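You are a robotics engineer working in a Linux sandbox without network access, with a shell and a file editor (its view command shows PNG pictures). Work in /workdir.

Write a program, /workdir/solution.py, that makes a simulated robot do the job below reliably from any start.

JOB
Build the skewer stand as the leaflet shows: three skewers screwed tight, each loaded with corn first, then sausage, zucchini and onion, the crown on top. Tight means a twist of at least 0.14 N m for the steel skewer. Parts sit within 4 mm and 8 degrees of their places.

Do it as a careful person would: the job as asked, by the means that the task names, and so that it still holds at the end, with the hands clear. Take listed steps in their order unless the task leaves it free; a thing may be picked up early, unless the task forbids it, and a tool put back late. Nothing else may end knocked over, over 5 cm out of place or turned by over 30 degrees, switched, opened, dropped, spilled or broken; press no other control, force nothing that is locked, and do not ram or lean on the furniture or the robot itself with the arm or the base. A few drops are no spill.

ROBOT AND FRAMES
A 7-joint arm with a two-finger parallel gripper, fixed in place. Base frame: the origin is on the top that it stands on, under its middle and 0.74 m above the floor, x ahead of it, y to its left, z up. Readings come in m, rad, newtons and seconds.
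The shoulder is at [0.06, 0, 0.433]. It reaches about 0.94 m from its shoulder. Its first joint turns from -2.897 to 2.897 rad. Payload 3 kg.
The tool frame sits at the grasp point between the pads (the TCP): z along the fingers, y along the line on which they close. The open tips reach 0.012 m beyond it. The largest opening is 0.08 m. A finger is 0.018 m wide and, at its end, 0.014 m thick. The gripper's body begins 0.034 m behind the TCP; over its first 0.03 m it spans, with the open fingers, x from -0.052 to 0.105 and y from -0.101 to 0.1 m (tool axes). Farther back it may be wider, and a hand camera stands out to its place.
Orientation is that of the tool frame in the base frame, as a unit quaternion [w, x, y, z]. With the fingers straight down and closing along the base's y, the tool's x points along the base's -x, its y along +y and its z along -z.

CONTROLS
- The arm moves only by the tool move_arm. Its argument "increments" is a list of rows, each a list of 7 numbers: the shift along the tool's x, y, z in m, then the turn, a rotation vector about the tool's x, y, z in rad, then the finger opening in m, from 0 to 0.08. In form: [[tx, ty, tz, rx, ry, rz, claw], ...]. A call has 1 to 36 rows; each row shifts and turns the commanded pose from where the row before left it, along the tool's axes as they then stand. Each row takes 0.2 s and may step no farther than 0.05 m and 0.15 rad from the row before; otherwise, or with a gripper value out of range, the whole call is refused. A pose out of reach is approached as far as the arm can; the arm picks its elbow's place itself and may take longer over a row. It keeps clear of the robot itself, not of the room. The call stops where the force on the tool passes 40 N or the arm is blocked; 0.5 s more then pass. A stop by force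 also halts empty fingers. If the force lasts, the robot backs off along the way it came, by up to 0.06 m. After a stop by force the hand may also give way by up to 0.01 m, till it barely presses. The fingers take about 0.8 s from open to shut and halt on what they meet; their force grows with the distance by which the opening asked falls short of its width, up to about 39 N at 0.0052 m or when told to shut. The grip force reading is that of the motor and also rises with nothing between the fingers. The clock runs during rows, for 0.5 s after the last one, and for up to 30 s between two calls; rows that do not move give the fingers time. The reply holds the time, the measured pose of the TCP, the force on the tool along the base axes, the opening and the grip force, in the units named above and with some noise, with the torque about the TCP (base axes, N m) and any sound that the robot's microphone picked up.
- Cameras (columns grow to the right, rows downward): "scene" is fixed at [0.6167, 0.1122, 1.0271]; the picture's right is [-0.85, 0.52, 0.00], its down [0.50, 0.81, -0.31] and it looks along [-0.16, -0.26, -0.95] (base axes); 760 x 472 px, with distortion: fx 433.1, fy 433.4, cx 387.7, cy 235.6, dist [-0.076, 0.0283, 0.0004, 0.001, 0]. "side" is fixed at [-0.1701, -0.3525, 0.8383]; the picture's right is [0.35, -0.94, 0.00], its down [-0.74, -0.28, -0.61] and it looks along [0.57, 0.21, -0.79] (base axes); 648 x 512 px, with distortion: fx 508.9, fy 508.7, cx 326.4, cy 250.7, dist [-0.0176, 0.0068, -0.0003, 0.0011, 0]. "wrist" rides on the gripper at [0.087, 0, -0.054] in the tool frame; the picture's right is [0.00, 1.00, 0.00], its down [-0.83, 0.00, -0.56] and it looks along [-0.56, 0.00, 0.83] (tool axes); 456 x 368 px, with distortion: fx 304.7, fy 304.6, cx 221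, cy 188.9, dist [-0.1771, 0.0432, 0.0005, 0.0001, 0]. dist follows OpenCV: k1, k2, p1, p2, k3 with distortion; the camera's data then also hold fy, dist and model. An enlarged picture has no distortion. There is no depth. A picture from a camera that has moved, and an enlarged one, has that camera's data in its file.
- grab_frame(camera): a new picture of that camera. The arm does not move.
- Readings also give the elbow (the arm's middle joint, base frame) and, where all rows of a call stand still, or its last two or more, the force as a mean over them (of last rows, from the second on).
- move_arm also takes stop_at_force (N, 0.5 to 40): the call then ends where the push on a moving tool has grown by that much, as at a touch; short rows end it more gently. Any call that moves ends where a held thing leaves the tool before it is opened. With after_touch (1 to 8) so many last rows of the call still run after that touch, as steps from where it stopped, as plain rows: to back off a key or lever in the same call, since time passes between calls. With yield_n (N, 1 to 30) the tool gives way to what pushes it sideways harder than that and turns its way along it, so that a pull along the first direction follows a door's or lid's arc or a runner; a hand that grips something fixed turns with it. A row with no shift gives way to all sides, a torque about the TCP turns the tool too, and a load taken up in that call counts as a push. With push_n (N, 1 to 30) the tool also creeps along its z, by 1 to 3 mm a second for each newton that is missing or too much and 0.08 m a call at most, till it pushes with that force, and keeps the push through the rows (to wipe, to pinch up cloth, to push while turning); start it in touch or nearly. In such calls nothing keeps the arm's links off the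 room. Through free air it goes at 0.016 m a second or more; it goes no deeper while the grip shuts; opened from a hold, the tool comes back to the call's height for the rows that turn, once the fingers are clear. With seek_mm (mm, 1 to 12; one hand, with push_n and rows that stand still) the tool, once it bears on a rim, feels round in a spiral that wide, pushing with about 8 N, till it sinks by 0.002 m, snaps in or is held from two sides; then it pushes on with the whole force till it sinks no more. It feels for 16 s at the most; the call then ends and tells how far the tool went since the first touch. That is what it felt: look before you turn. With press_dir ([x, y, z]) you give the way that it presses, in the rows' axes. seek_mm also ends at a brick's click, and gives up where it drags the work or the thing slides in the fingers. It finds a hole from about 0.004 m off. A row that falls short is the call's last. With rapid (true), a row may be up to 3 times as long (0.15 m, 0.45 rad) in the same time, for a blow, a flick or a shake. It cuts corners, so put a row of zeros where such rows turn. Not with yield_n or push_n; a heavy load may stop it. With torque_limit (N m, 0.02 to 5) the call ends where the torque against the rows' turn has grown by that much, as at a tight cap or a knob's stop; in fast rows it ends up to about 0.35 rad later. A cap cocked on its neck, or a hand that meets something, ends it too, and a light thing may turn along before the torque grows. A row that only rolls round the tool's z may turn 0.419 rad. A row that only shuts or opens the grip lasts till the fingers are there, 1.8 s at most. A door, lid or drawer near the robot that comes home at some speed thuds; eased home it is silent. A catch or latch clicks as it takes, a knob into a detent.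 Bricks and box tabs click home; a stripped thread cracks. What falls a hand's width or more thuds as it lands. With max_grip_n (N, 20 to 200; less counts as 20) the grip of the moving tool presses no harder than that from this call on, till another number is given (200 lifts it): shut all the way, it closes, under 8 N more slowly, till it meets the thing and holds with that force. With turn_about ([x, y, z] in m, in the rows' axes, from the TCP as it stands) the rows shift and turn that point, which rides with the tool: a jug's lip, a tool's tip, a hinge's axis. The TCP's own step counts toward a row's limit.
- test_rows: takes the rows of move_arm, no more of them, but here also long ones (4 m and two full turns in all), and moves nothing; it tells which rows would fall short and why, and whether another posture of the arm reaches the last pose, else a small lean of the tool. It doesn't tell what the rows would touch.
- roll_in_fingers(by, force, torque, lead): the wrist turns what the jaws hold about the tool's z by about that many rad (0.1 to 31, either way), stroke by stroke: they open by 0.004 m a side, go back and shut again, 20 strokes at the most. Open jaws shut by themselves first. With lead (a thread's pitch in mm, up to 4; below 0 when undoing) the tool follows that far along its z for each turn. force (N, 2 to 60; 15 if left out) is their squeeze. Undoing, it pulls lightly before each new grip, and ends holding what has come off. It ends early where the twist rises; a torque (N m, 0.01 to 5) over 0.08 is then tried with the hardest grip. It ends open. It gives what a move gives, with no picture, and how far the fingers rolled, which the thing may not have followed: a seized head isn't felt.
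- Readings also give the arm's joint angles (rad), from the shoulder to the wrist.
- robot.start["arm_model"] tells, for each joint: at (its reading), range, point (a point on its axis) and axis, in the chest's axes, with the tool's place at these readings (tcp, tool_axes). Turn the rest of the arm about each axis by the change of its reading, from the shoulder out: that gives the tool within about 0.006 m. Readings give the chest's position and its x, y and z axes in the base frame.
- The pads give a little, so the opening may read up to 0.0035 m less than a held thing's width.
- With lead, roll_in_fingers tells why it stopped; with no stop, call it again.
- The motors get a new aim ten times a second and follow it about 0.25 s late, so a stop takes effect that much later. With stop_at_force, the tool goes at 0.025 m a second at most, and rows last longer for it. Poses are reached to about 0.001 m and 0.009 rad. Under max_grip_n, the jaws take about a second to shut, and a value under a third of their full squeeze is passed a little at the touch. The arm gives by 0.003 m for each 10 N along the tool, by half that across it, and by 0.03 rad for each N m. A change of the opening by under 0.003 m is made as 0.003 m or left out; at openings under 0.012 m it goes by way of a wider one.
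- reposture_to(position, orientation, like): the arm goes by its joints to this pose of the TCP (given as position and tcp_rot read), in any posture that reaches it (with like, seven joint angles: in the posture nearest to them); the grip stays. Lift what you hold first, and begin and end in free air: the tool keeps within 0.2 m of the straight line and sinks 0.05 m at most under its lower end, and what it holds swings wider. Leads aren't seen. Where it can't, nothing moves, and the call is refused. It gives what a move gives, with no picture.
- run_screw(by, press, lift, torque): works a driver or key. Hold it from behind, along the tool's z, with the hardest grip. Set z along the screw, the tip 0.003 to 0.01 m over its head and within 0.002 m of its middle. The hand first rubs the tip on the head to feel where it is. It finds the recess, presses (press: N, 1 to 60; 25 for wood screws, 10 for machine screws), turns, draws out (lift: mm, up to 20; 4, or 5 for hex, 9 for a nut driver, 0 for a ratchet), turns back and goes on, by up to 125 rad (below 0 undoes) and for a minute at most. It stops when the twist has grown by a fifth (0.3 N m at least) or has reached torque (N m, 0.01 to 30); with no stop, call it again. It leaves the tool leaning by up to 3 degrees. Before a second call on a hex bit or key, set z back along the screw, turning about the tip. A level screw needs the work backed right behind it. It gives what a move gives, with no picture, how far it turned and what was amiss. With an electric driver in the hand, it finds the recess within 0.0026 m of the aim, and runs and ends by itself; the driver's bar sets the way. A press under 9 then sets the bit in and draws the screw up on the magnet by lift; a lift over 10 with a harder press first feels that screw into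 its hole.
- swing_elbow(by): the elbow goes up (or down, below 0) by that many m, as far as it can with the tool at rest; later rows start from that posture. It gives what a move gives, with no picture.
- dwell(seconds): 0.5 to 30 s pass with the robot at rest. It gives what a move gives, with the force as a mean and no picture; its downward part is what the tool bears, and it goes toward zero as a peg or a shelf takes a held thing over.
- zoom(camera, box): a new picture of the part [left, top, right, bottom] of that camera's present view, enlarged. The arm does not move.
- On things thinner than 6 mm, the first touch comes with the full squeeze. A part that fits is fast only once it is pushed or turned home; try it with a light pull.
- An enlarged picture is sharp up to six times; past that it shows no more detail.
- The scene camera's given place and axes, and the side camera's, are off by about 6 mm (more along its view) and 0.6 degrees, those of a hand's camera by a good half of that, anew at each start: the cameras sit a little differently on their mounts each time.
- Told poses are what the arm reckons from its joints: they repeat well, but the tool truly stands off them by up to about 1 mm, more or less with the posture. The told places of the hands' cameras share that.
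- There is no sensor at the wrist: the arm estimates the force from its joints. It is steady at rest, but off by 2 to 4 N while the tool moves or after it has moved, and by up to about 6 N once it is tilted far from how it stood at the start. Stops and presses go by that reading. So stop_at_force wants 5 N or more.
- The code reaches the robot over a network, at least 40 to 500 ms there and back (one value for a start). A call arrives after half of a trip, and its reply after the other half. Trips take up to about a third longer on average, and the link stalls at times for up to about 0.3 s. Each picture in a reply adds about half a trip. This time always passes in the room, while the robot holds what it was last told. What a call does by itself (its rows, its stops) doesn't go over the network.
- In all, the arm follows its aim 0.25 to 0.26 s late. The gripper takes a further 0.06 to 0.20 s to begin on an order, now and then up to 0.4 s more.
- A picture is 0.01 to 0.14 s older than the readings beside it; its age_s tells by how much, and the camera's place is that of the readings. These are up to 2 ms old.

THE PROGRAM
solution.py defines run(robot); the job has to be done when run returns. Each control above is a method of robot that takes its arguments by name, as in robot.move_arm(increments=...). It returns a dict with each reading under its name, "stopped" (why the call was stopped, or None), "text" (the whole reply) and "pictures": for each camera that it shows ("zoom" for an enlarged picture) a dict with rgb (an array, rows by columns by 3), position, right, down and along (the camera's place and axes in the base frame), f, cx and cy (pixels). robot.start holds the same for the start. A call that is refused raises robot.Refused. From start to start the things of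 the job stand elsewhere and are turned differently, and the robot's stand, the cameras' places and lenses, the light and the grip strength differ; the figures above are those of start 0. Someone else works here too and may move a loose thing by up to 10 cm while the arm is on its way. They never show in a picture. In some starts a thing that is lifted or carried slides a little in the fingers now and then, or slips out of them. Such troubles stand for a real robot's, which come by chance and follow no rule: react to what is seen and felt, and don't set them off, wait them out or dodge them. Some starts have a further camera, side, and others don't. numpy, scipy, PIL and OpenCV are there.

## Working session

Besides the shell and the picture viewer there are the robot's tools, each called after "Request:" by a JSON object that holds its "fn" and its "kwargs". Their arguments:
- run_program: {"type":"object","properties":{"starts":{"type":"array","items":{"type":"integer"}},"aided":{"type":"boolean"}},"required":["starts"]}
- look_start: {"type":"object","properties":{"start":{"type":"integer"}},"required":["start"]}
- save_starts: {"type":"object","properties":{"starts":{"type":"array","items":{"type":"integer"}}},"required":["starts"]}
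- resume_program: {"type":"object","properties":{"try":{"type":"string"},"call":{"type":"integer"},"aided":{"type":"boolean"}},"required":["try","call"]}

Start 0 reads:
time: 0.0
position: [0.5165, 0.216, 0.3298]
tcp_rot: [0.0, 0.0, 1.0, 0.0]
wrist_force: [0.0, 0.0, 0.0]
wrist_torque: [0.0, 0.0, 0.0]
opening: 0.08
grip_force: 0.0
joint angles: [0.436, 0.01, 0.005, 2.34, 0.0, 0.791, 0.442]
elbow: [0.1379, 0.037, 0.748]
chest position: [0.0001, -0.0, 0.4332]
chest axes: [[1.0, 0.0, 0.0], [0.0, 1.0, 0.0], [0.0, 0.0, 1.0]]
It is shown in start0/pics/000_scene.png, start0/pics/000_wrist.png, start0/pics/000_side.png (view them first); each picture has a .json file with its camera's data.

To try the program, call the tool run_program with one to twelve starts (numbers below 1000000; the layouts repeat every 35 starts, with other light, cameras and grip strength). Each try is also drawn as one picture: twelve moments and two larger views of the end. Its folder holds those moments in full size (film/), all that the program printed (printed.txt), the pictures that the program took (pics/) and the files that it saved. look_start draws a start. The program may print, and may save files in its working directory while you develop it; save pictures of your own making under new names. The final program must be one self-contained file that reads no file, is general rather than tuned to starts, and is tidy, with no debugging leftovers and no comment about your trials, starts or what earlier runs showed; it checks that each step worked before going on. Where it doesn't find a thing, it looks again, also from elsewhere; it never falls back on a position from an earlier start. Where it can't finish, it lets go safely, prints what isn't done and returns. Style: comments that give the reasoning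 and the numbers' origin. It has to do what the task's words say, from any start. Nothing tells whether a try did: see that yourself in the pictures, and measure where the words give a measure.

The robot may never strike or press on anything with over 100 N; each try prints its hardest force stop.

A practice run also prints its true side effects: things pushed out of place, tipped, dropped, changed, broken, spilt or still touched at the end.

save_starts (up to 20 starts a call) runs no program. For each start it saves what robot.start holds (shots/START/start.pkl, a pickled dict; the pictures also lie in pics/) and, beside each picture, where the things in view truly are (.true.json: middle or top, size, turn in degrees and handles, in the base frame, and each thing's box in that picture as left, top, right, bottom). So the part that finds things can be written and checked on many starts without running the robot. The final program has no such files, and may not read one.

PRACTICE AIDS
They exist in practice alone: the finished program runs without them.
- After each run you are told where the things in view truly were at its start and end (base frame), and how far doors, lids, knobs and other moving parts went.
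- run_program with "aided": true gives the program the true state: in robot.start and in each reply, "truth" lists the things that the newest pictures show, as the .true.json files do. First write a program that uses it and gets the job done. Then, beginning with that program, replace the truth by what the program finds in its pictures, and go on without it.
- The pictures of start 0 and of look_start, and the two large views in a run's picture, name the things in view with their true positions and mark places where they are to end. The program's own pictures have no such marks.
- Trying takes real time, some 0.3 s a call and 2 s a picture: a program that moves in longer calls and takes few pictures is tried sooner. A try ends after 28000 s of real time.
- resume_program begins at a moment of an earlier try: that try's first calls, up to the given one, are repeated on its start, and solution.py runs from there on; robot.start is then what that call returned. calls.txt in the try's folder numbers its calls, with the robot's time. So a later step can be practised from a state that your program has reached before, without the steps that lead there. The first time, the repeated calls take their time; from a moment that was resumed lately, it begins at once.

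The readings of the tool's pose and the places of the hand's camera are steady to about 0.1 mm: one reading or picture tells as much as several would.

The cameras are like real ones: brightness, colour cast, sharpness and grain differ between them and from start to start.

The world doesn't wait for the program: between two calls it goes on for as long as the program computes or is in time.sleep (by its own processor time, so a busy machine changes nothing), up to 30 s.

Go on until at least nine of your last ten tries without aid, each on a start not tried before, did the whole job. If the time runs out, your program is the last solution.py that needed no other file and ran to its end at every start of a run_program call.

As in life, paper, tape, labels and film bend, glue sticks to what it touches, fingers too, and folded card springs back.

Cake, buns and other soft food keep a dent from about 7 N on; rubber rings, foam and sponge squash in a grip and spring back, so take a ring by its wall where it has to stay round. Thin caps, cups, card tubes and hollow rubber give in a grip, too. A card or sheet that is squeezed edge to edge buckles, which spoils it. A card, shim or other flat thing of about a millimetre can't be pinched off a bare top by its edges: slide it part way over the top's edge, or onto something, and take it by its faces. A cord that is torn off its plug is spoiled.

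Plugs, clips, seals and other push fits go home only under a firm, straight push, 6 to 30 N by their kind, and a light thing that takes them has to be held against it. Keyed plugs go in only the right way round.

```bash
cd /workdir; ls -laR . | head -50; cat start0/pics/*.json; nproc; free -g; python3 -c "import cv2, scipy, numpy; print(cv2.__version__, scipy.__version__, numpy.__version__)"; pip list 2>/dev/null
```

```text
.:
total 16
drwxr-xr-x  4 agent agent 4096 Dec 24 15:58 .
drwxr-xr-x 22 root  root  4096 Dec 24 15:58 ..
drwxr-xr-x  2 agent agent 4096 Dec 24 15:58 pics
drwxr-xr-x  3 agent agent 4096 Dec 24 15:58 start0

./pics:
total 8
drwxr-xr-x 2 agent agent 4096 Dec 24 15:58 .
drwxr-xr-x 4 agent agent 4096 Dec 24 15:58 ..

./start0:
total 12
drwxr-xr-x 3 agent agent 4096 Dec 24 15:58 .
drwxr-xr-x 4 agent agent 4096 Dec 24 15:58 ..
drwxr-xr-x 2 agent agent 4096 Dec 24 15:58 pics

./start0/pics:
total 1036
drwxr-xr-x 2 agent agent   4096 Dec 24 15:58 .
drwxr-xr-x 3 agent agent   4096 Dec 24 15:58 ..
-rw-r--r-- 1 agent agent    272 Jan  1  1970 000_scene.json
-rw-r--r-- 1 agent agent 481765 Jan  1  1970 000_scene.png
-rw-r--r-- 1 agent agent    275 Jan  1  1970 000_side.json
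-rw-r--r-- 1 agent agent 384961 Jan  1  1970 000_side.png
-rw-r--r-- 1 agent agent    273 Jan  1  1970 000_wrist.json
-rw-r--r-- 1 agent agent 168698 Jan  1  1970 000_wrist.png
{"position": [0.6167, 0.1122, 1.0271], "right": [-0.8515, 0.5243, 0.0], "down": [0.4984, 0.8096, -0.3101], "along": [-0.1626, -0.264, -0.9507], "f": 433.1, "cx": 387.7, "cy": 235.6, "fy": 433.4, "dist": [-0.076, 0.0283, 0.0004, 0.001, 0], "model": "radial", "age_s": 0.09}{"position": [-0.1701, -0.3525, 0.8383], "right": [0.353, -0.9356, 0.0], "down": [-0.7422, -0.28, -0.6089], "along": [0.5697, 0.215, -0.7932], "f": 508.9, "cx": 326.4, "cy": 250.7, "fy": 508.7, "dist": [-0.0176, 0.0068, -0.0003, 0.0011, 0], "model": "radial", "age_s": 0.084}{"position": [0.4295, 0.2157, 0.3829], "right": [0.0002, 1.0, 0.0002], "down": [0.8269, -0.0002, 0.5623], "along": [0.5623, 0.0001, -0.8269], "f": 304.7, "cx": 221.0, "cy": 188.9, "fy": 304.6, "dist": [-0.1771, 0.0432, 0.0005, 0.0001, 0], "model": "radial", "age_s": 0.108}2
               total        used        free      shared  buff/cache   available
Mem:               3           0           3           0           0           3
Swap:              0           0           0
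4.12.0 1.16.1 2.3.5
```

View /workdir/start0/pics/000_scene.png

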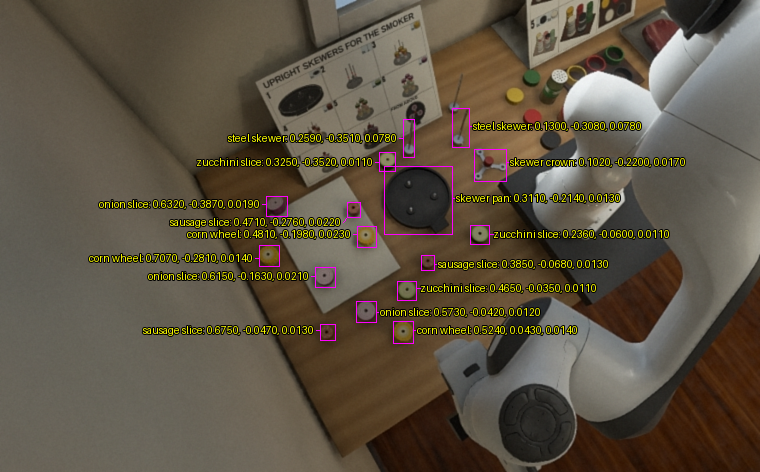

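View /workdir/start0/pics/000_wrist.png

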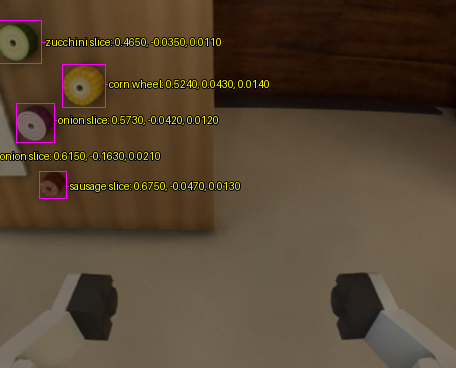

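View /workdir/start0/pics/000_side.png

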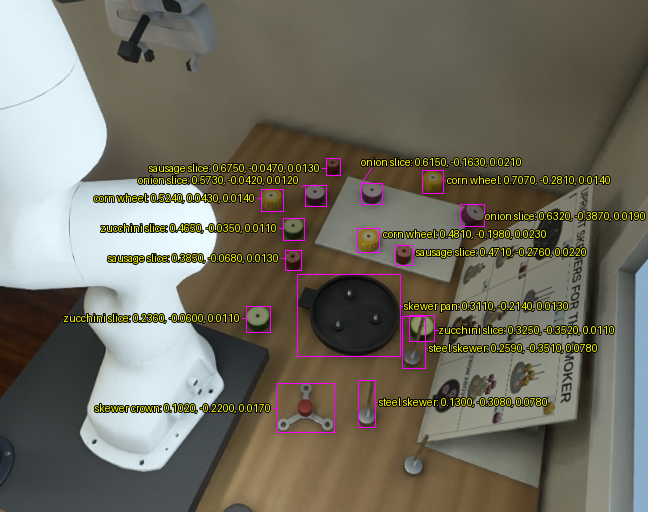

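Request:
{"fn": "save_starts", "kwargs": {"starts": [0,1,2,3,4,5,6,7,8,9,10,11,12,13,14,15,16,17,18,19]}}

```text
shots/0: start.pkl, pics/000_scene.true.json, pics/000_wrist.true.json, pics/000_side.true.json
shots/1: start.pkl, pics/000_scene.true.json, pics/000_wrist.true.json, pics/000_side.true.json
shots/2: start.pkl, pics/000_scene.true.json, pics/000_wrist.true.json, pics/000_side.true.json
shots/3: start.pkl, pics/000_scene.true.json, pics/000_wrist.true.json, pics/000_side.true.json
shots/4: start.pkl, pics/000_scene.true.json, pics/000_wrist.true.json, pics/000_side.true.json
shots/5: start.pkl, pics/000_scene.true.json, pics/000_wrist.true.json, pics/000_side.true.json
shots/6: start.pkl, pics/000_scene.true.json, pics/000_wrist.true.json, pics/000_side.true.json
shots/7: start.pkl, pics/000_scene.true.json, pics/000_wrist.true.json, pics/000_side.true.json
shots/8: start.pkl, pics/000_scene.true.json, pics/000_wrist.true.json, pics/000_side.true.json
shots/9: start.pkl, pics/000_scene.true.json, pics/000_wrist.true.json, pics/000_side.true.json
shots/10: start.pkl, pics/000_scene.true.json, pics/000_wrist.true.json, pics/000_side.true.json
shots/11: start.pkl, pics/000_scene.true.json, pics/000_wrist.true.json, pics/000_side.true.json
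shots/12: start.pkl, pics/000_scene.true.json, pics/000_wrist.true.json, pics/000_side.true.json
shots/13: start.pkl, pics/000_scene.true.json, pics/000_wrist.true.json, pics/000_side.true.json
shots/14: start.pkl, pics/000_scene.true.json, pics/000_wrist.true.json, pics/000_side.true.json
shots/15: start.pkl, pics/000_scene.true.json, pics/000_wrist.true.json, pics/000_side.true.json
shots/16: start.pkl, pics/000_scene.true.json, pics/000_wrist.true.json, pics/000_side.true.json
shots/17: start.pkl, pics/000_scene.true.json, pics/000_wrist.true.json, pics/000_side.true.json
shots/18: start.pkl, pics/000_scene.true.json, pics/000_wrist.true.json, pics/000_side.true.json
shots/19: start.pkl, pics/000_scene.true.json, pics/000_wrist.true.json, pics/000_side.true.json
```

Request:
{"fn": "save_starts", "kwargs": {"starts": [20,21,22,23,24,25,26,27,28,29,30,31,32,33,34]}}

```text
shots/20: start.pkl, pics/000_scene.true.json, pics/000_wrist.true.json, pics/000_side.true.json
shots/21: start.pkl, pics/000_scene.true.json, pics/000_wrist.true.json, pics/000_side.true.json
shots/22: start.pkl, pics/000_scene.true.json, pics/000_wrist.true.json, pics/000_side.true.json
shots/23: start.pkl, pics/000_scene.true.json, pics/000_wrist.true.json, pics/000_side.true.json
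shots/24: start.pkl, pics/000_scene.true.json, pics/000_wrist.true.json, pics/000_side.true.json
shots/25: start.pkl, pics/000_scene.true.json, pics/000_wrist.true.json, pics/000_side.true.json
shots/26: start.pkl, pics/000_scene.true.json, pics/000_wrist.true.json, pics/000_side.true.json
shots/27: start.pkl, pics/000_scene.true.json, pics/000_wrist.true.json, pics/000_side.true.json
shots/28: start.pkl, pics/000_scene.true.json, pics/000_wrist.true.json, pics/000_side.true.json
shots/29: start.pkl, pics/000_scene.true.json, pics/000_wrist.true.json, pics/000_side.true.json
shots/30: start.pkl, pics/000_scene.true.json, pics/000_wrist.true.json, pics/000_side.true.json
shots/31: start.pkl, pics/000_scene.true.json, pics/000_wrist.true.json, pics/000_side.true.json
shots/32: start.pkl, pics/000_scene.true.json, pics/000_wrist.true.json, pics/000_side.true.json
shots/33: start.pkl, pics/000_scene.true.json, pics/000_wrist.true.json, pics/000_side.true.json
shots/34: start.pkl, pics/000_scene.true.json, pics/000_wrist.true.json, pics/000_side.true.json
```

```bash
cd /workdir; ls shots/0 shots/0/pics; cat shots/0/pics/000_scene.true.json; echo; python3 -c "
import pickle
d=pickle.load(open('shots/0/start.pkl','rb'))
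for k,v in d.items():
    if k!='pictures': print(k, v)
for k,v in d['pictures'].items():
    print(k,{a:(b if a!='rgb' else b.shape) for a,b in v.items()})
"
```

```text
shots/0:
pics
start.pkl

shots/0/pics:
000_scene.json
000_scene.png
000_scene.true.json
000_side.json
000_side.png
000_side.true.json
000_wrist.json
000_wrist.png
000_wrist.true.json
{"time_s": 0.0, "things": [{"name": "skewer pan", "centre": [0.311, -0.214, 0.013], "size": [0.17, 0.193, 0.025], "yaw": -178.0, "tilt": 0, "foot_top_z": [0.0, 0.025], "box": [384, 166, 452, 234]}, {"name": "corn wheel", "centre": [0.707, -0.281, 0.014], "size": [0.046, 0.044, 0.028], "yaw": -23.0, "tilt": 0, "foot_top_z": [0.0, 0.028], "box": [259, 245, 279, 266]}, {"name": "sausage slice", "centre": [0.471, -0.276, 0.022], "size": [0.033, 0.031, 0.026], "yaw": 126.0, "tilt": 0, "foot_top_z": [0.009, 0.035], "box": [347, 202, 360, 217]}, {"name": "zucchini slice", "centre": [0.465, -0.035, 0.011], "size": [0.044, 0.042, 0.022], "yaw": 60.0, "tilt": 0, "foot_top_z": [0.0, 0.022], "box": [397, 281, 416, 300]}, {"name": "onion slice", "centre": [0.632, -0.387, 0.019], "size": [0.047, 0.045, 0.024], "yaw": -56.0, "tilt": 20, "foot_top_z": [-0.003, 0.042], "box": [266, 196, 287, 216]}, {"name": "corn wheel", "centre": [0.524, 0.043, 0.014], "size": [0.046, 0.044, 0.028], "yaw": 74.0, "tilt": 0, "foot_top_z": [0.0, 0.028], "box": [393, 321, 413, 343]}, {"name": "sausage slice", "centre": [0.675, -0.047, 0.013], "size": [0.033, 0.031, 0.026], "yaw": -151.0, "tilt": 0, "foot_top_z": [0.0, 0.026], "box": [320, 324, 335, 340]}, {"name": "zucchini slice", "centre": [0.236, -0.06, 0.011], "size": [0.044, 0.042, 0.022], "yaw": 119.0, "tilt": 0, "foot_top_z": [0.0, 0.022], "box": [470, 225, 489, 244]}, {"name": "onion slice", "centre":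 [0.615, -0.163, 0.021], "size": [0.047, 0.045, 0.024], "yaw": 67.0, "tilt": 0, "foot_top_z": [0.009, 0.033], "box": [315, 267, 335, 287]}, {"name": "corn wheel", "centre": [0.481, -0.198, 0.023], "size": [0.046, 0.044, 0.028], "yaw": 106.0, "tilt": 0, "foot_top_z": [0.009, 0.037], "box": [357, 226, 376, 247]}, {"name": "sausage slice", "centre": [0.385, -0.068, 0.013], "size": [0.033, 0.031, 0.026], "yaw": 84.0, "tilt": 0, "foot_top_z": [0.0, 0.026], "box": [421, 255, 434, 270]}, {"name": "zucchini slice", "centre": [0.325, -0.352, 0.011], "size": [0.044, 0.042, 0.022], "yaw": 179.0, "tilt": 0, "foot_top_z": [0.0, 0.022], "box": [379, 152, 395, 171]}, {"name": "onion slice", "centre": [0.573, -0.042, 0.012], "size": [0.047, 0.045, 0.024], "yaw": -84.0, "tilt": 0, "foot_top_z": [0.0, 0.024], "box": [356, 301, 376, 322]}, {"name": "skewer crown", "centre": [0.102, -0.22, 0.017], "size": [0.094, 0.084, 0.034], "yaw": 171.0, "tilt": 0, "foot_top_z": [0.0, 0.034], "box": [474, 149, 506, 181]}, {"name": "steel skewer", "centre": [0.259, -0.351, 0.078], "size": [0.028, 0.028, 0.156], "yaw": -152.0, "tilt": 0, "foot_top_z": [0.0, 0.156], "box": [403, 119, 414, 157]}, {"name": "steel skewer", "centre": [0.13, -0.308, 0.078], "size": [0.028, 0.028, 0.156], "yaw": -179.0, "tilt": 0, "foot_top_z": [0.0, 0.156], "box": [452, 108, 469, 147]}]}
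stopped None
text time: 0.0
position: [0.5165, 0.216, 0.3298]
tcp_rot: [0.0, 0.0, 1.0, 0.0]
wrist_force: [0.0, 0.0, 0.0]
wrist_torque: [0.0, 0.0, 0.0]
opening: 0.08
grip_force: 0.0
joint angles: [0.436, 0.01, 0.005, 2.34, 0.0, 0.791, 0.442]
elbow: [0.1379, 0.037, 0.748]
chest position: [0.0001, -0.0, 0.4332]
chest axes: [[1.0, 0.0, 0.0], [0.0, 1.0, 0.0], [0.0, 0.0, 1.0]]
time 0.0
position [0.5165, 0.216, 0.3298]
tcp_rot [0.0, 0.0, 1.0, 0.0]
wrist_force [0.0, 0.0, 0.0]
wrist_torque [0.0, 0.0, 0.0]
opening 0.08
grip_force 0.0
joint angles [0.436, 0.01, 0.005, 2.34, 0.0, 0.791, 0.442]
elbow [0.1379, 0.037, 0.748]
chest position [0.0001, -0.0, 0.4332]
chest axes [[1.0, 0.0, 0.0], [0.0, 1.0, 0.0], [0.0, 0.0, 1.0]]
arm_model {'at': [0.43668, 0.01117, 0.00471, 2.33979, 0.0, 0.79081, 0.44104], 'range': [[-2.86234, 2.86234], [-1.72788, 1.72788], [-2.86234, 2.86234], [0.10472, 3.03687], [-2.86234, 2.86234], [-0.57596, 3.12414], [-3.64774, 2.07694]], 'point': [[0.06, 0.0, 0.0], [0.06, 0.0, 0.0], [0.0632, 0.0015, 0.316], [0.1378, 0.0367, 0.3151], [0.437, 0.1782, 0.1036], [0.437, 0.1782, 0.1036], [0.5166, 0.2158, -0.0034]], 'axis': [[0.0, 0.0, 1.0], [-0.423, 0.9062, 0.0], [0.0101, 0.0047, 0.9999], [-0.4273, 0.9041, 0.0001], [0.6426, 0.3038, -0.7034], [-0.4273, 0.9041, 0.0], [-0.0001, -0.0001, -1.0]], 'slides': [False, False, False, False, False, False, False], 'tcp': [0.5165, 0.2158, -0.1034], 'tool_axes': [[-1.0, -0.0005, 0.0001], [-0.0005, 1.0, -0.0001], [-0.0001, -0.0001, -1.0]]}
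scene {'position': array([0.6167, 0.1122, 1.0271]), 'right': array([-0.8515,  0.5243,  0.    ]), 'down': array([ 0.4984,  0.8096, -0.3101]), 'along': array([-0.1626, -0.264 , -0.9507]), 'f': 433.1, 'cx': 387.7, 'cy': 235.6, 'fy': 433.4, 'dist': array([-0.076 ,  0.0283,  0.0004,  0.001 ,  0.    ]), 'model': 'radial', 'age_s': 0.09, 'rgb': (472, 760, 3)}
wrist {'position': array([0.4295, 0.2157, 0.3829]), 'right': array([2.e-04, 1.e+00, 2.e-04]), 'down': array([ 8.269e-01, -2.000e-04,  5.623e-01]), 'along': array([ 5.623e-01,  1.000e-04, -8.269e-01]), 'f': 304.7, 'cx': 221.0, 'cy': 188.9, 'fy': 304.6, 'dist': array([-1.771e-01,  4.320e-02,  5.000e-04,  1.000e-04,  0.000e+00]), 'model': 'radial', 'age_s': 0.108, 'rgb': (368, 456, 3)}
side {'position': array([-0.1701, -0.3525,  0.8383]), 'right': array([ 0.353 , -0.9356,  0.    ]), 'down': array([-0.7422, -0.28  , -0.6089]), 'along': array([ 0.5697,  0.215 , -0.7932]), 'f': 508.9, 'cx': 326.4, 'cy': 250.7, 'fy': 508.7, 'dist': array([-0.0176,  0.0068, -0.0003,  0.0011,  0.    ]), 'model': 'radial', 'age_s': 0.084, 'rgb': (512, 648, 3)}
```

```bash
cd /workdir; python3 -c "
import pickle, json, numpy as np, cv2
ims=[]
for s in range(35):
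    d=pickle.load(open(f'shots/{s}/start.pkl','rb'))
    print(s, d['position'], d['tcp_rot'], list(d['pictures'].keys()), d['pictures']['scene']['position'], d['pictures']['scene']['f'], d['pictures']['scene']['rgb'].shape, d['pictures']['side']['position'] if 'side' in d['pictures'] else None, d['pictures']['wrist']['f'], d['pictures']['wrist']['rgb'].shape)
    im=d['pictures']['scene']['rgb'][:,:,::-1].copy()
    cv2.putText(im,str(s),(10,30),0,1,(0,255,255),2)
    ims.append(cv2.resize(im,(760,472)))
for k in range(0,35,6):
    b=ims[k:k+6]
    while len(b)<6: b.append(np.zeros_like(ims[0]))
    cv2.imwrite(f'pics/scene_{k}.png', np.vstack([np.hstack(b[i:i+2]) for i in (0,2,4)]))
"
```

```text
0 [0.5165, 0.216, 0.3298] [0.0, 0.0, 1.0, 0.0] ['scene', 'wrist', 'side'] [0.6167 0.1122 1.0271] 433.1 (472, 760, 3) [-0.1701 -0.3525  0.8383] 304.7 (368, 456, 3)
1 [0.5226, -0.0198, 0.319] [0.0, 0.0, 1.0, 0.0] ['scene', 'wrist', 'side'] [ 0.3348 -0.0517  1.0773] 595.0 (472, 760, 3) [-0.2808 -0.4374  0.86  ] 304.7 (368, 456, 3)
2 [0.5151, 0.2197, 0.3274] [0.0, 0.0, 1.0, 0.0] ['scene', 'wrist', 'side'] [0.2225 0.6461 0.5505] 412.6 (472, 760, 3) [ 0.1007 -0.2868  0.8918] 304.7 (368, 456, 3)
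3 [0.2382, -0.4167, 0.2592] [0.0, 0.0, 1.0, 0.0] ['scene', 'wrist', 'side'] [0.4157 0.1348 1.0512] 446.7 (472, 760, 3) [-0.7022 -0.2847  0.8875] 304.7 (368, 456, 3)
4 [0.4842, -0.0276, 0.2938] [0.0, 0.0, 1.0, 0.0] ['scene', 'wrist', 'side'] [ 0.3018 -0.3729  1.0775] 595.0 (472, 760, 3) [0.6124 0.2664 1.4302] 304.7 (368, 456, 3)
5 [0.4132, 0.376, 0.2616] [0.0, 0.0, 1.0, 0.0] ['scene', 'wrist', 'side'] [0.051  0.6453 0.5507] 333.7 (472, 760, 3) [-0.0959 -0.393   0.861 ] 304.7 (368, 456, 3)
6 [0.1459, -0.4208, 0.3343] [0.0, 0.0, 1.0, 0.0] ['scene', 'wrist', 'side'] [0.3499 0.0477 1.0424] 509.4 (472, 760, 3) [-0.7559 -0.1938  0.8747] 304.7 (368, 456, 3)
7 [0.3151, -0.2782, 0.3376] [-0.001, 0.001, 1.0, 0.001] ['scene', 'wrist', 'side'] [ 0.5012 -0.3581  1.0597] 328.7 (472, 760, 3) [-0.3254 -0.0288  0.7052] 304.7 (368, 456, 3)
8 [0.1667, 0.4973, 0.2923] [0.0, 0.0, 1.0, 0.0] ['scene', 'wrist', 'side'] [0.0136 0.5366 1.0652] 328.7 (472, 760, 3) [ 0.5202 -0.0578  0.8809] 304.7 (368, 456, 3)
9 [0.4827, -0.0456, 0.2711] [0.0, 0.001, 1.0, 0.0] ['scene', 'wrist', 'side'] [ 0.6349 -0.0341  1.0343] 386.3 (472, 760, 3) [-0.2737 -0.4523  0.7237] 304.7 (368, 456, 3)
10 [0.4845, 0.0212, 0.2705] [0.0, 0.0, 1.0, 0.0] ['scene', 'wrist', 'side'] [ 0.0514 -0.4962  0.5498] 307.3 (472, 760, 3) [-0.3458 -0.5001  0.68  ] 304.7 (368, 456, 3)
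11 [0.2815, -0.3785, 0.3262] [0.0, 0.0, 1.0, 0.0] ['scene', 'wrist', 'side'] [0.5743 0.0519 0.9833] 491.4 (472, 760, 3) [-0.2452 -0.2426  0.7032] 304.7 (368, 456, 3)
12 [0.3158, -0.323, 0.3132] [0.0, 0.0, 1.0, 0.0] ['scene', 'wrist', 'side'] [ 0.5312 -0.3054  1.3853] 577.4 (472, 760, 3) [-0.2064 -0.1161  0.74  ] 304.7 (368, 456, 3)
13 [0.3691, -0.2525, 0.2894] [0.0, 0.001, 1.0, 0.001] ['scene', 'wrist', 'side'] [ 0.5584 -0.5554  1.3701] 595.0 (472, 760, 3) [-0.2258  0.0032  0.7808] 304.7 (368, 456, 3)
14 [0.0091, 0.5358, 0.2757] [0.0, 0.0, 1.0, 0.0] ['scene', 'wrist', 'side'] [0.3978 0.6491 0.5477] 269.4 (472, 760, 3) [ 0.486  -0.1093  0.7978] 304.7 (368, 456, 3)
15 [0.4714, -0.2533, 0.3141] [0.0, 0.0, 1.0, 0.0] ['scene', 'wrist', 'side'] [0.2645 0.2264 1.0198] 424.8 (472, 760, 3) [-0.1498 -0.3417  0.821 ] 304.7 (368, 456, 3)
16 [0.3146, 0.3692, 0.3319] [0.0, 0.0, 1.0, 0.0] ['scene', 'wrist', 'side'] [ 0.4012 -0.4952  0.5508] 413.2 (472, 760, 3) [ 0.504  -0.289   1.2083] 304.7 (368, 456, 3)
17 [0.5214, 0.0257, 0.33] [0.0, 0.0, 1.0, 0.0] ['scene', 'wrist', 'side'] [0.2218 0.6456 0.5505] 380.6 (472, 760, 3) [-0.0212 -0.2869  0.8343] 304.7 (368, 456, 3)
18 [0.0252, -0.5005, 0.2405] [0.0, 0.0, 1.0, 0.0] ['scene', 'wrist', 'side'] [ 0.4266 -0.0546  1.0062] 522.4 (472, 760, 3) [-0.3628 -0.1813  0.6911] 304.7 (368, 456, 3)
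19 [0.5107, -0.0289, 0.3148] [0.0, 0.0, 1.0, 0.0] ['scene', 'wrist', 'side'] [0.2209 0.496  0.5498] 328.7 (472, 760, 3) [ 0.1507 -0.4723  0.7071] 304.7 (368, 456, 3)
20 [0.3543, -0.3312, 0.2968] [0.0, 0.0, 1.0, 0.0] ['scene', 'wrist', 'side'] [0.4027 0.4955 0.7113] 302.4 (472, 760, 3) [-0.3336 -0.31    0.7289] 304.7 (368, 456, 3)
21 [0.1828, -0.5257, 0.2658] [0.0, 0.0, 1.0, 0.001] ['scene', 'wrist', 'side'] [ 0.3851 -0.0932  1.0428] 595.0 (472, 760, 3) [-0.2499 -0.0646  0.735 ] 304.7 (368, 456, 3)
22 [0.4922, 0.2567, 0.2473] [0.0, -0.001, 1.0, 0.0] ['scene', 'wrist', 'side'] [0.4924 0.4186 1.0215] 457.5 (472, 760, 3) [-0.1816 -0.6937  0.9022] 304.7 (368, 456, 3)
23 [0.4854, -0.0203, 0.271] [0.001, 0.001, 1.0, 0.0] ['scene', 'wrist', 'side'] [ 0.2205 -0.4962  0.5495] 269.4 (472, 760, 3) [-0.412  -0.3812  0.695 ] 304.7 (368, 456, 3)
24 [0.1673, -0.3483, 0.3415] [0.0, 0.0, 1.0, 0.0] ['scene', 'wrist', 'side'] [0.5752 0.066  1.0443] 472.4 (472, 760, 3) [-0.3013 -0.1687  0.8338] 304.7 (368, 456, 3)
25 [0.0182, 0.3747, 0.2712] [0.0, 0.0, 1.0, 0.0] ['scene', 'wrist', 'side'] [0.0855 0.4182 1.0373] 482.3 (472, 760, 3) [ 0.2133 -0.177   0.867 ] 304.7 (368, 456, 3)
26 [0.3816, -0.3938, 0.3404] [0.0, -0.001, 1.0, 0.0] ['scene', 'wrist', 'side'] [0.5534 0.1408 0.9986] 476.0 (472, 760, 3) [-0.1322 -0.068   0.8154] 304.7 (368, 456, 3)
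27 [0.438, 0.2172, 0.3406] [0.0, 0.0, 1.0, 0.0] ['scene', 'wrist', 'side'] [0.3915 0.2801 1.0451] 386.7 (472, 760, 3) [ 0.2391 -0.3669  0.8893] 304.7 (368, 456, 3)
28 [0.485, -0.0062, 0.3167] [0.0, -0.001, 1.0, 0.0] ['scene', 'wrist', 'side'] [ 0.4541 -0.0744  1.0437] 482.4 (472, 760, 3) [-0.3446 -0.504   0.7455] 304.7 (368, 456, 3)
29 [0.1211, -0.4928, 0.2531] [0.0, -0.001, 1.0, 0.0] ['scene', 'wrist', 'side'] [ 0.3747 -0.0587  1.0088] 495.0 (472, 760, 3) [-0.3123 -0.0236  0.6818] 304.7 (368, 456, 3)
30 [0.283, -0.384, 0.2554] [0.0, -0.001, 1.0, 0.0] ['scene', 'wrist', 'side'] [0.3993 0.495  0.711 ] 320.3 (472, 760, 3) [-0.7191 -0.3373  0.788 ] 304.7 (368, 456, 3)
31 [0.3377, -0.3665, 0.3073] [0.0, 0.0, 1.0, 0.0] ['scene', 'wrist', 'side'] [0.317  0.0857 1.0492] 501.0 (472, 760, 3) [-0.41   -0.0623  0.6471] 304.7 (368, 456, 3)
32 [0.2001, -0.4396, 0.2448] [-0.001, -0.001, 1.0, 0.0] ['scene', 'wrist', 'side'] [ 0.2129 -0.3948  1.4302] 460.8 (472, 760, 3) [-0.2715  0.0582  0.7968] 304.7 (368, 456, 3)
33 [0.4466, -0.1895, 0.2611] [0.0, 0.0, 1.0, 0.0] ['scene', 'wrist', 'side'] [0.3721 0.4275 0.9901] 536.6 (472, 760, 3) [0.8161 0.1451 1.3289] 304.7 (368, 456, 3)
34 [0.2039, 0.4179, 0.2861] [0.0, 0.001, 1.0, 0.0] ['scene', 'wrist', 'side'] [0.2718 0.5366 1.0607] 401.2 (472, 760, 3) [-0.0196 -0.3856  0.7762] 304.7 (368, 456, 3)
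```

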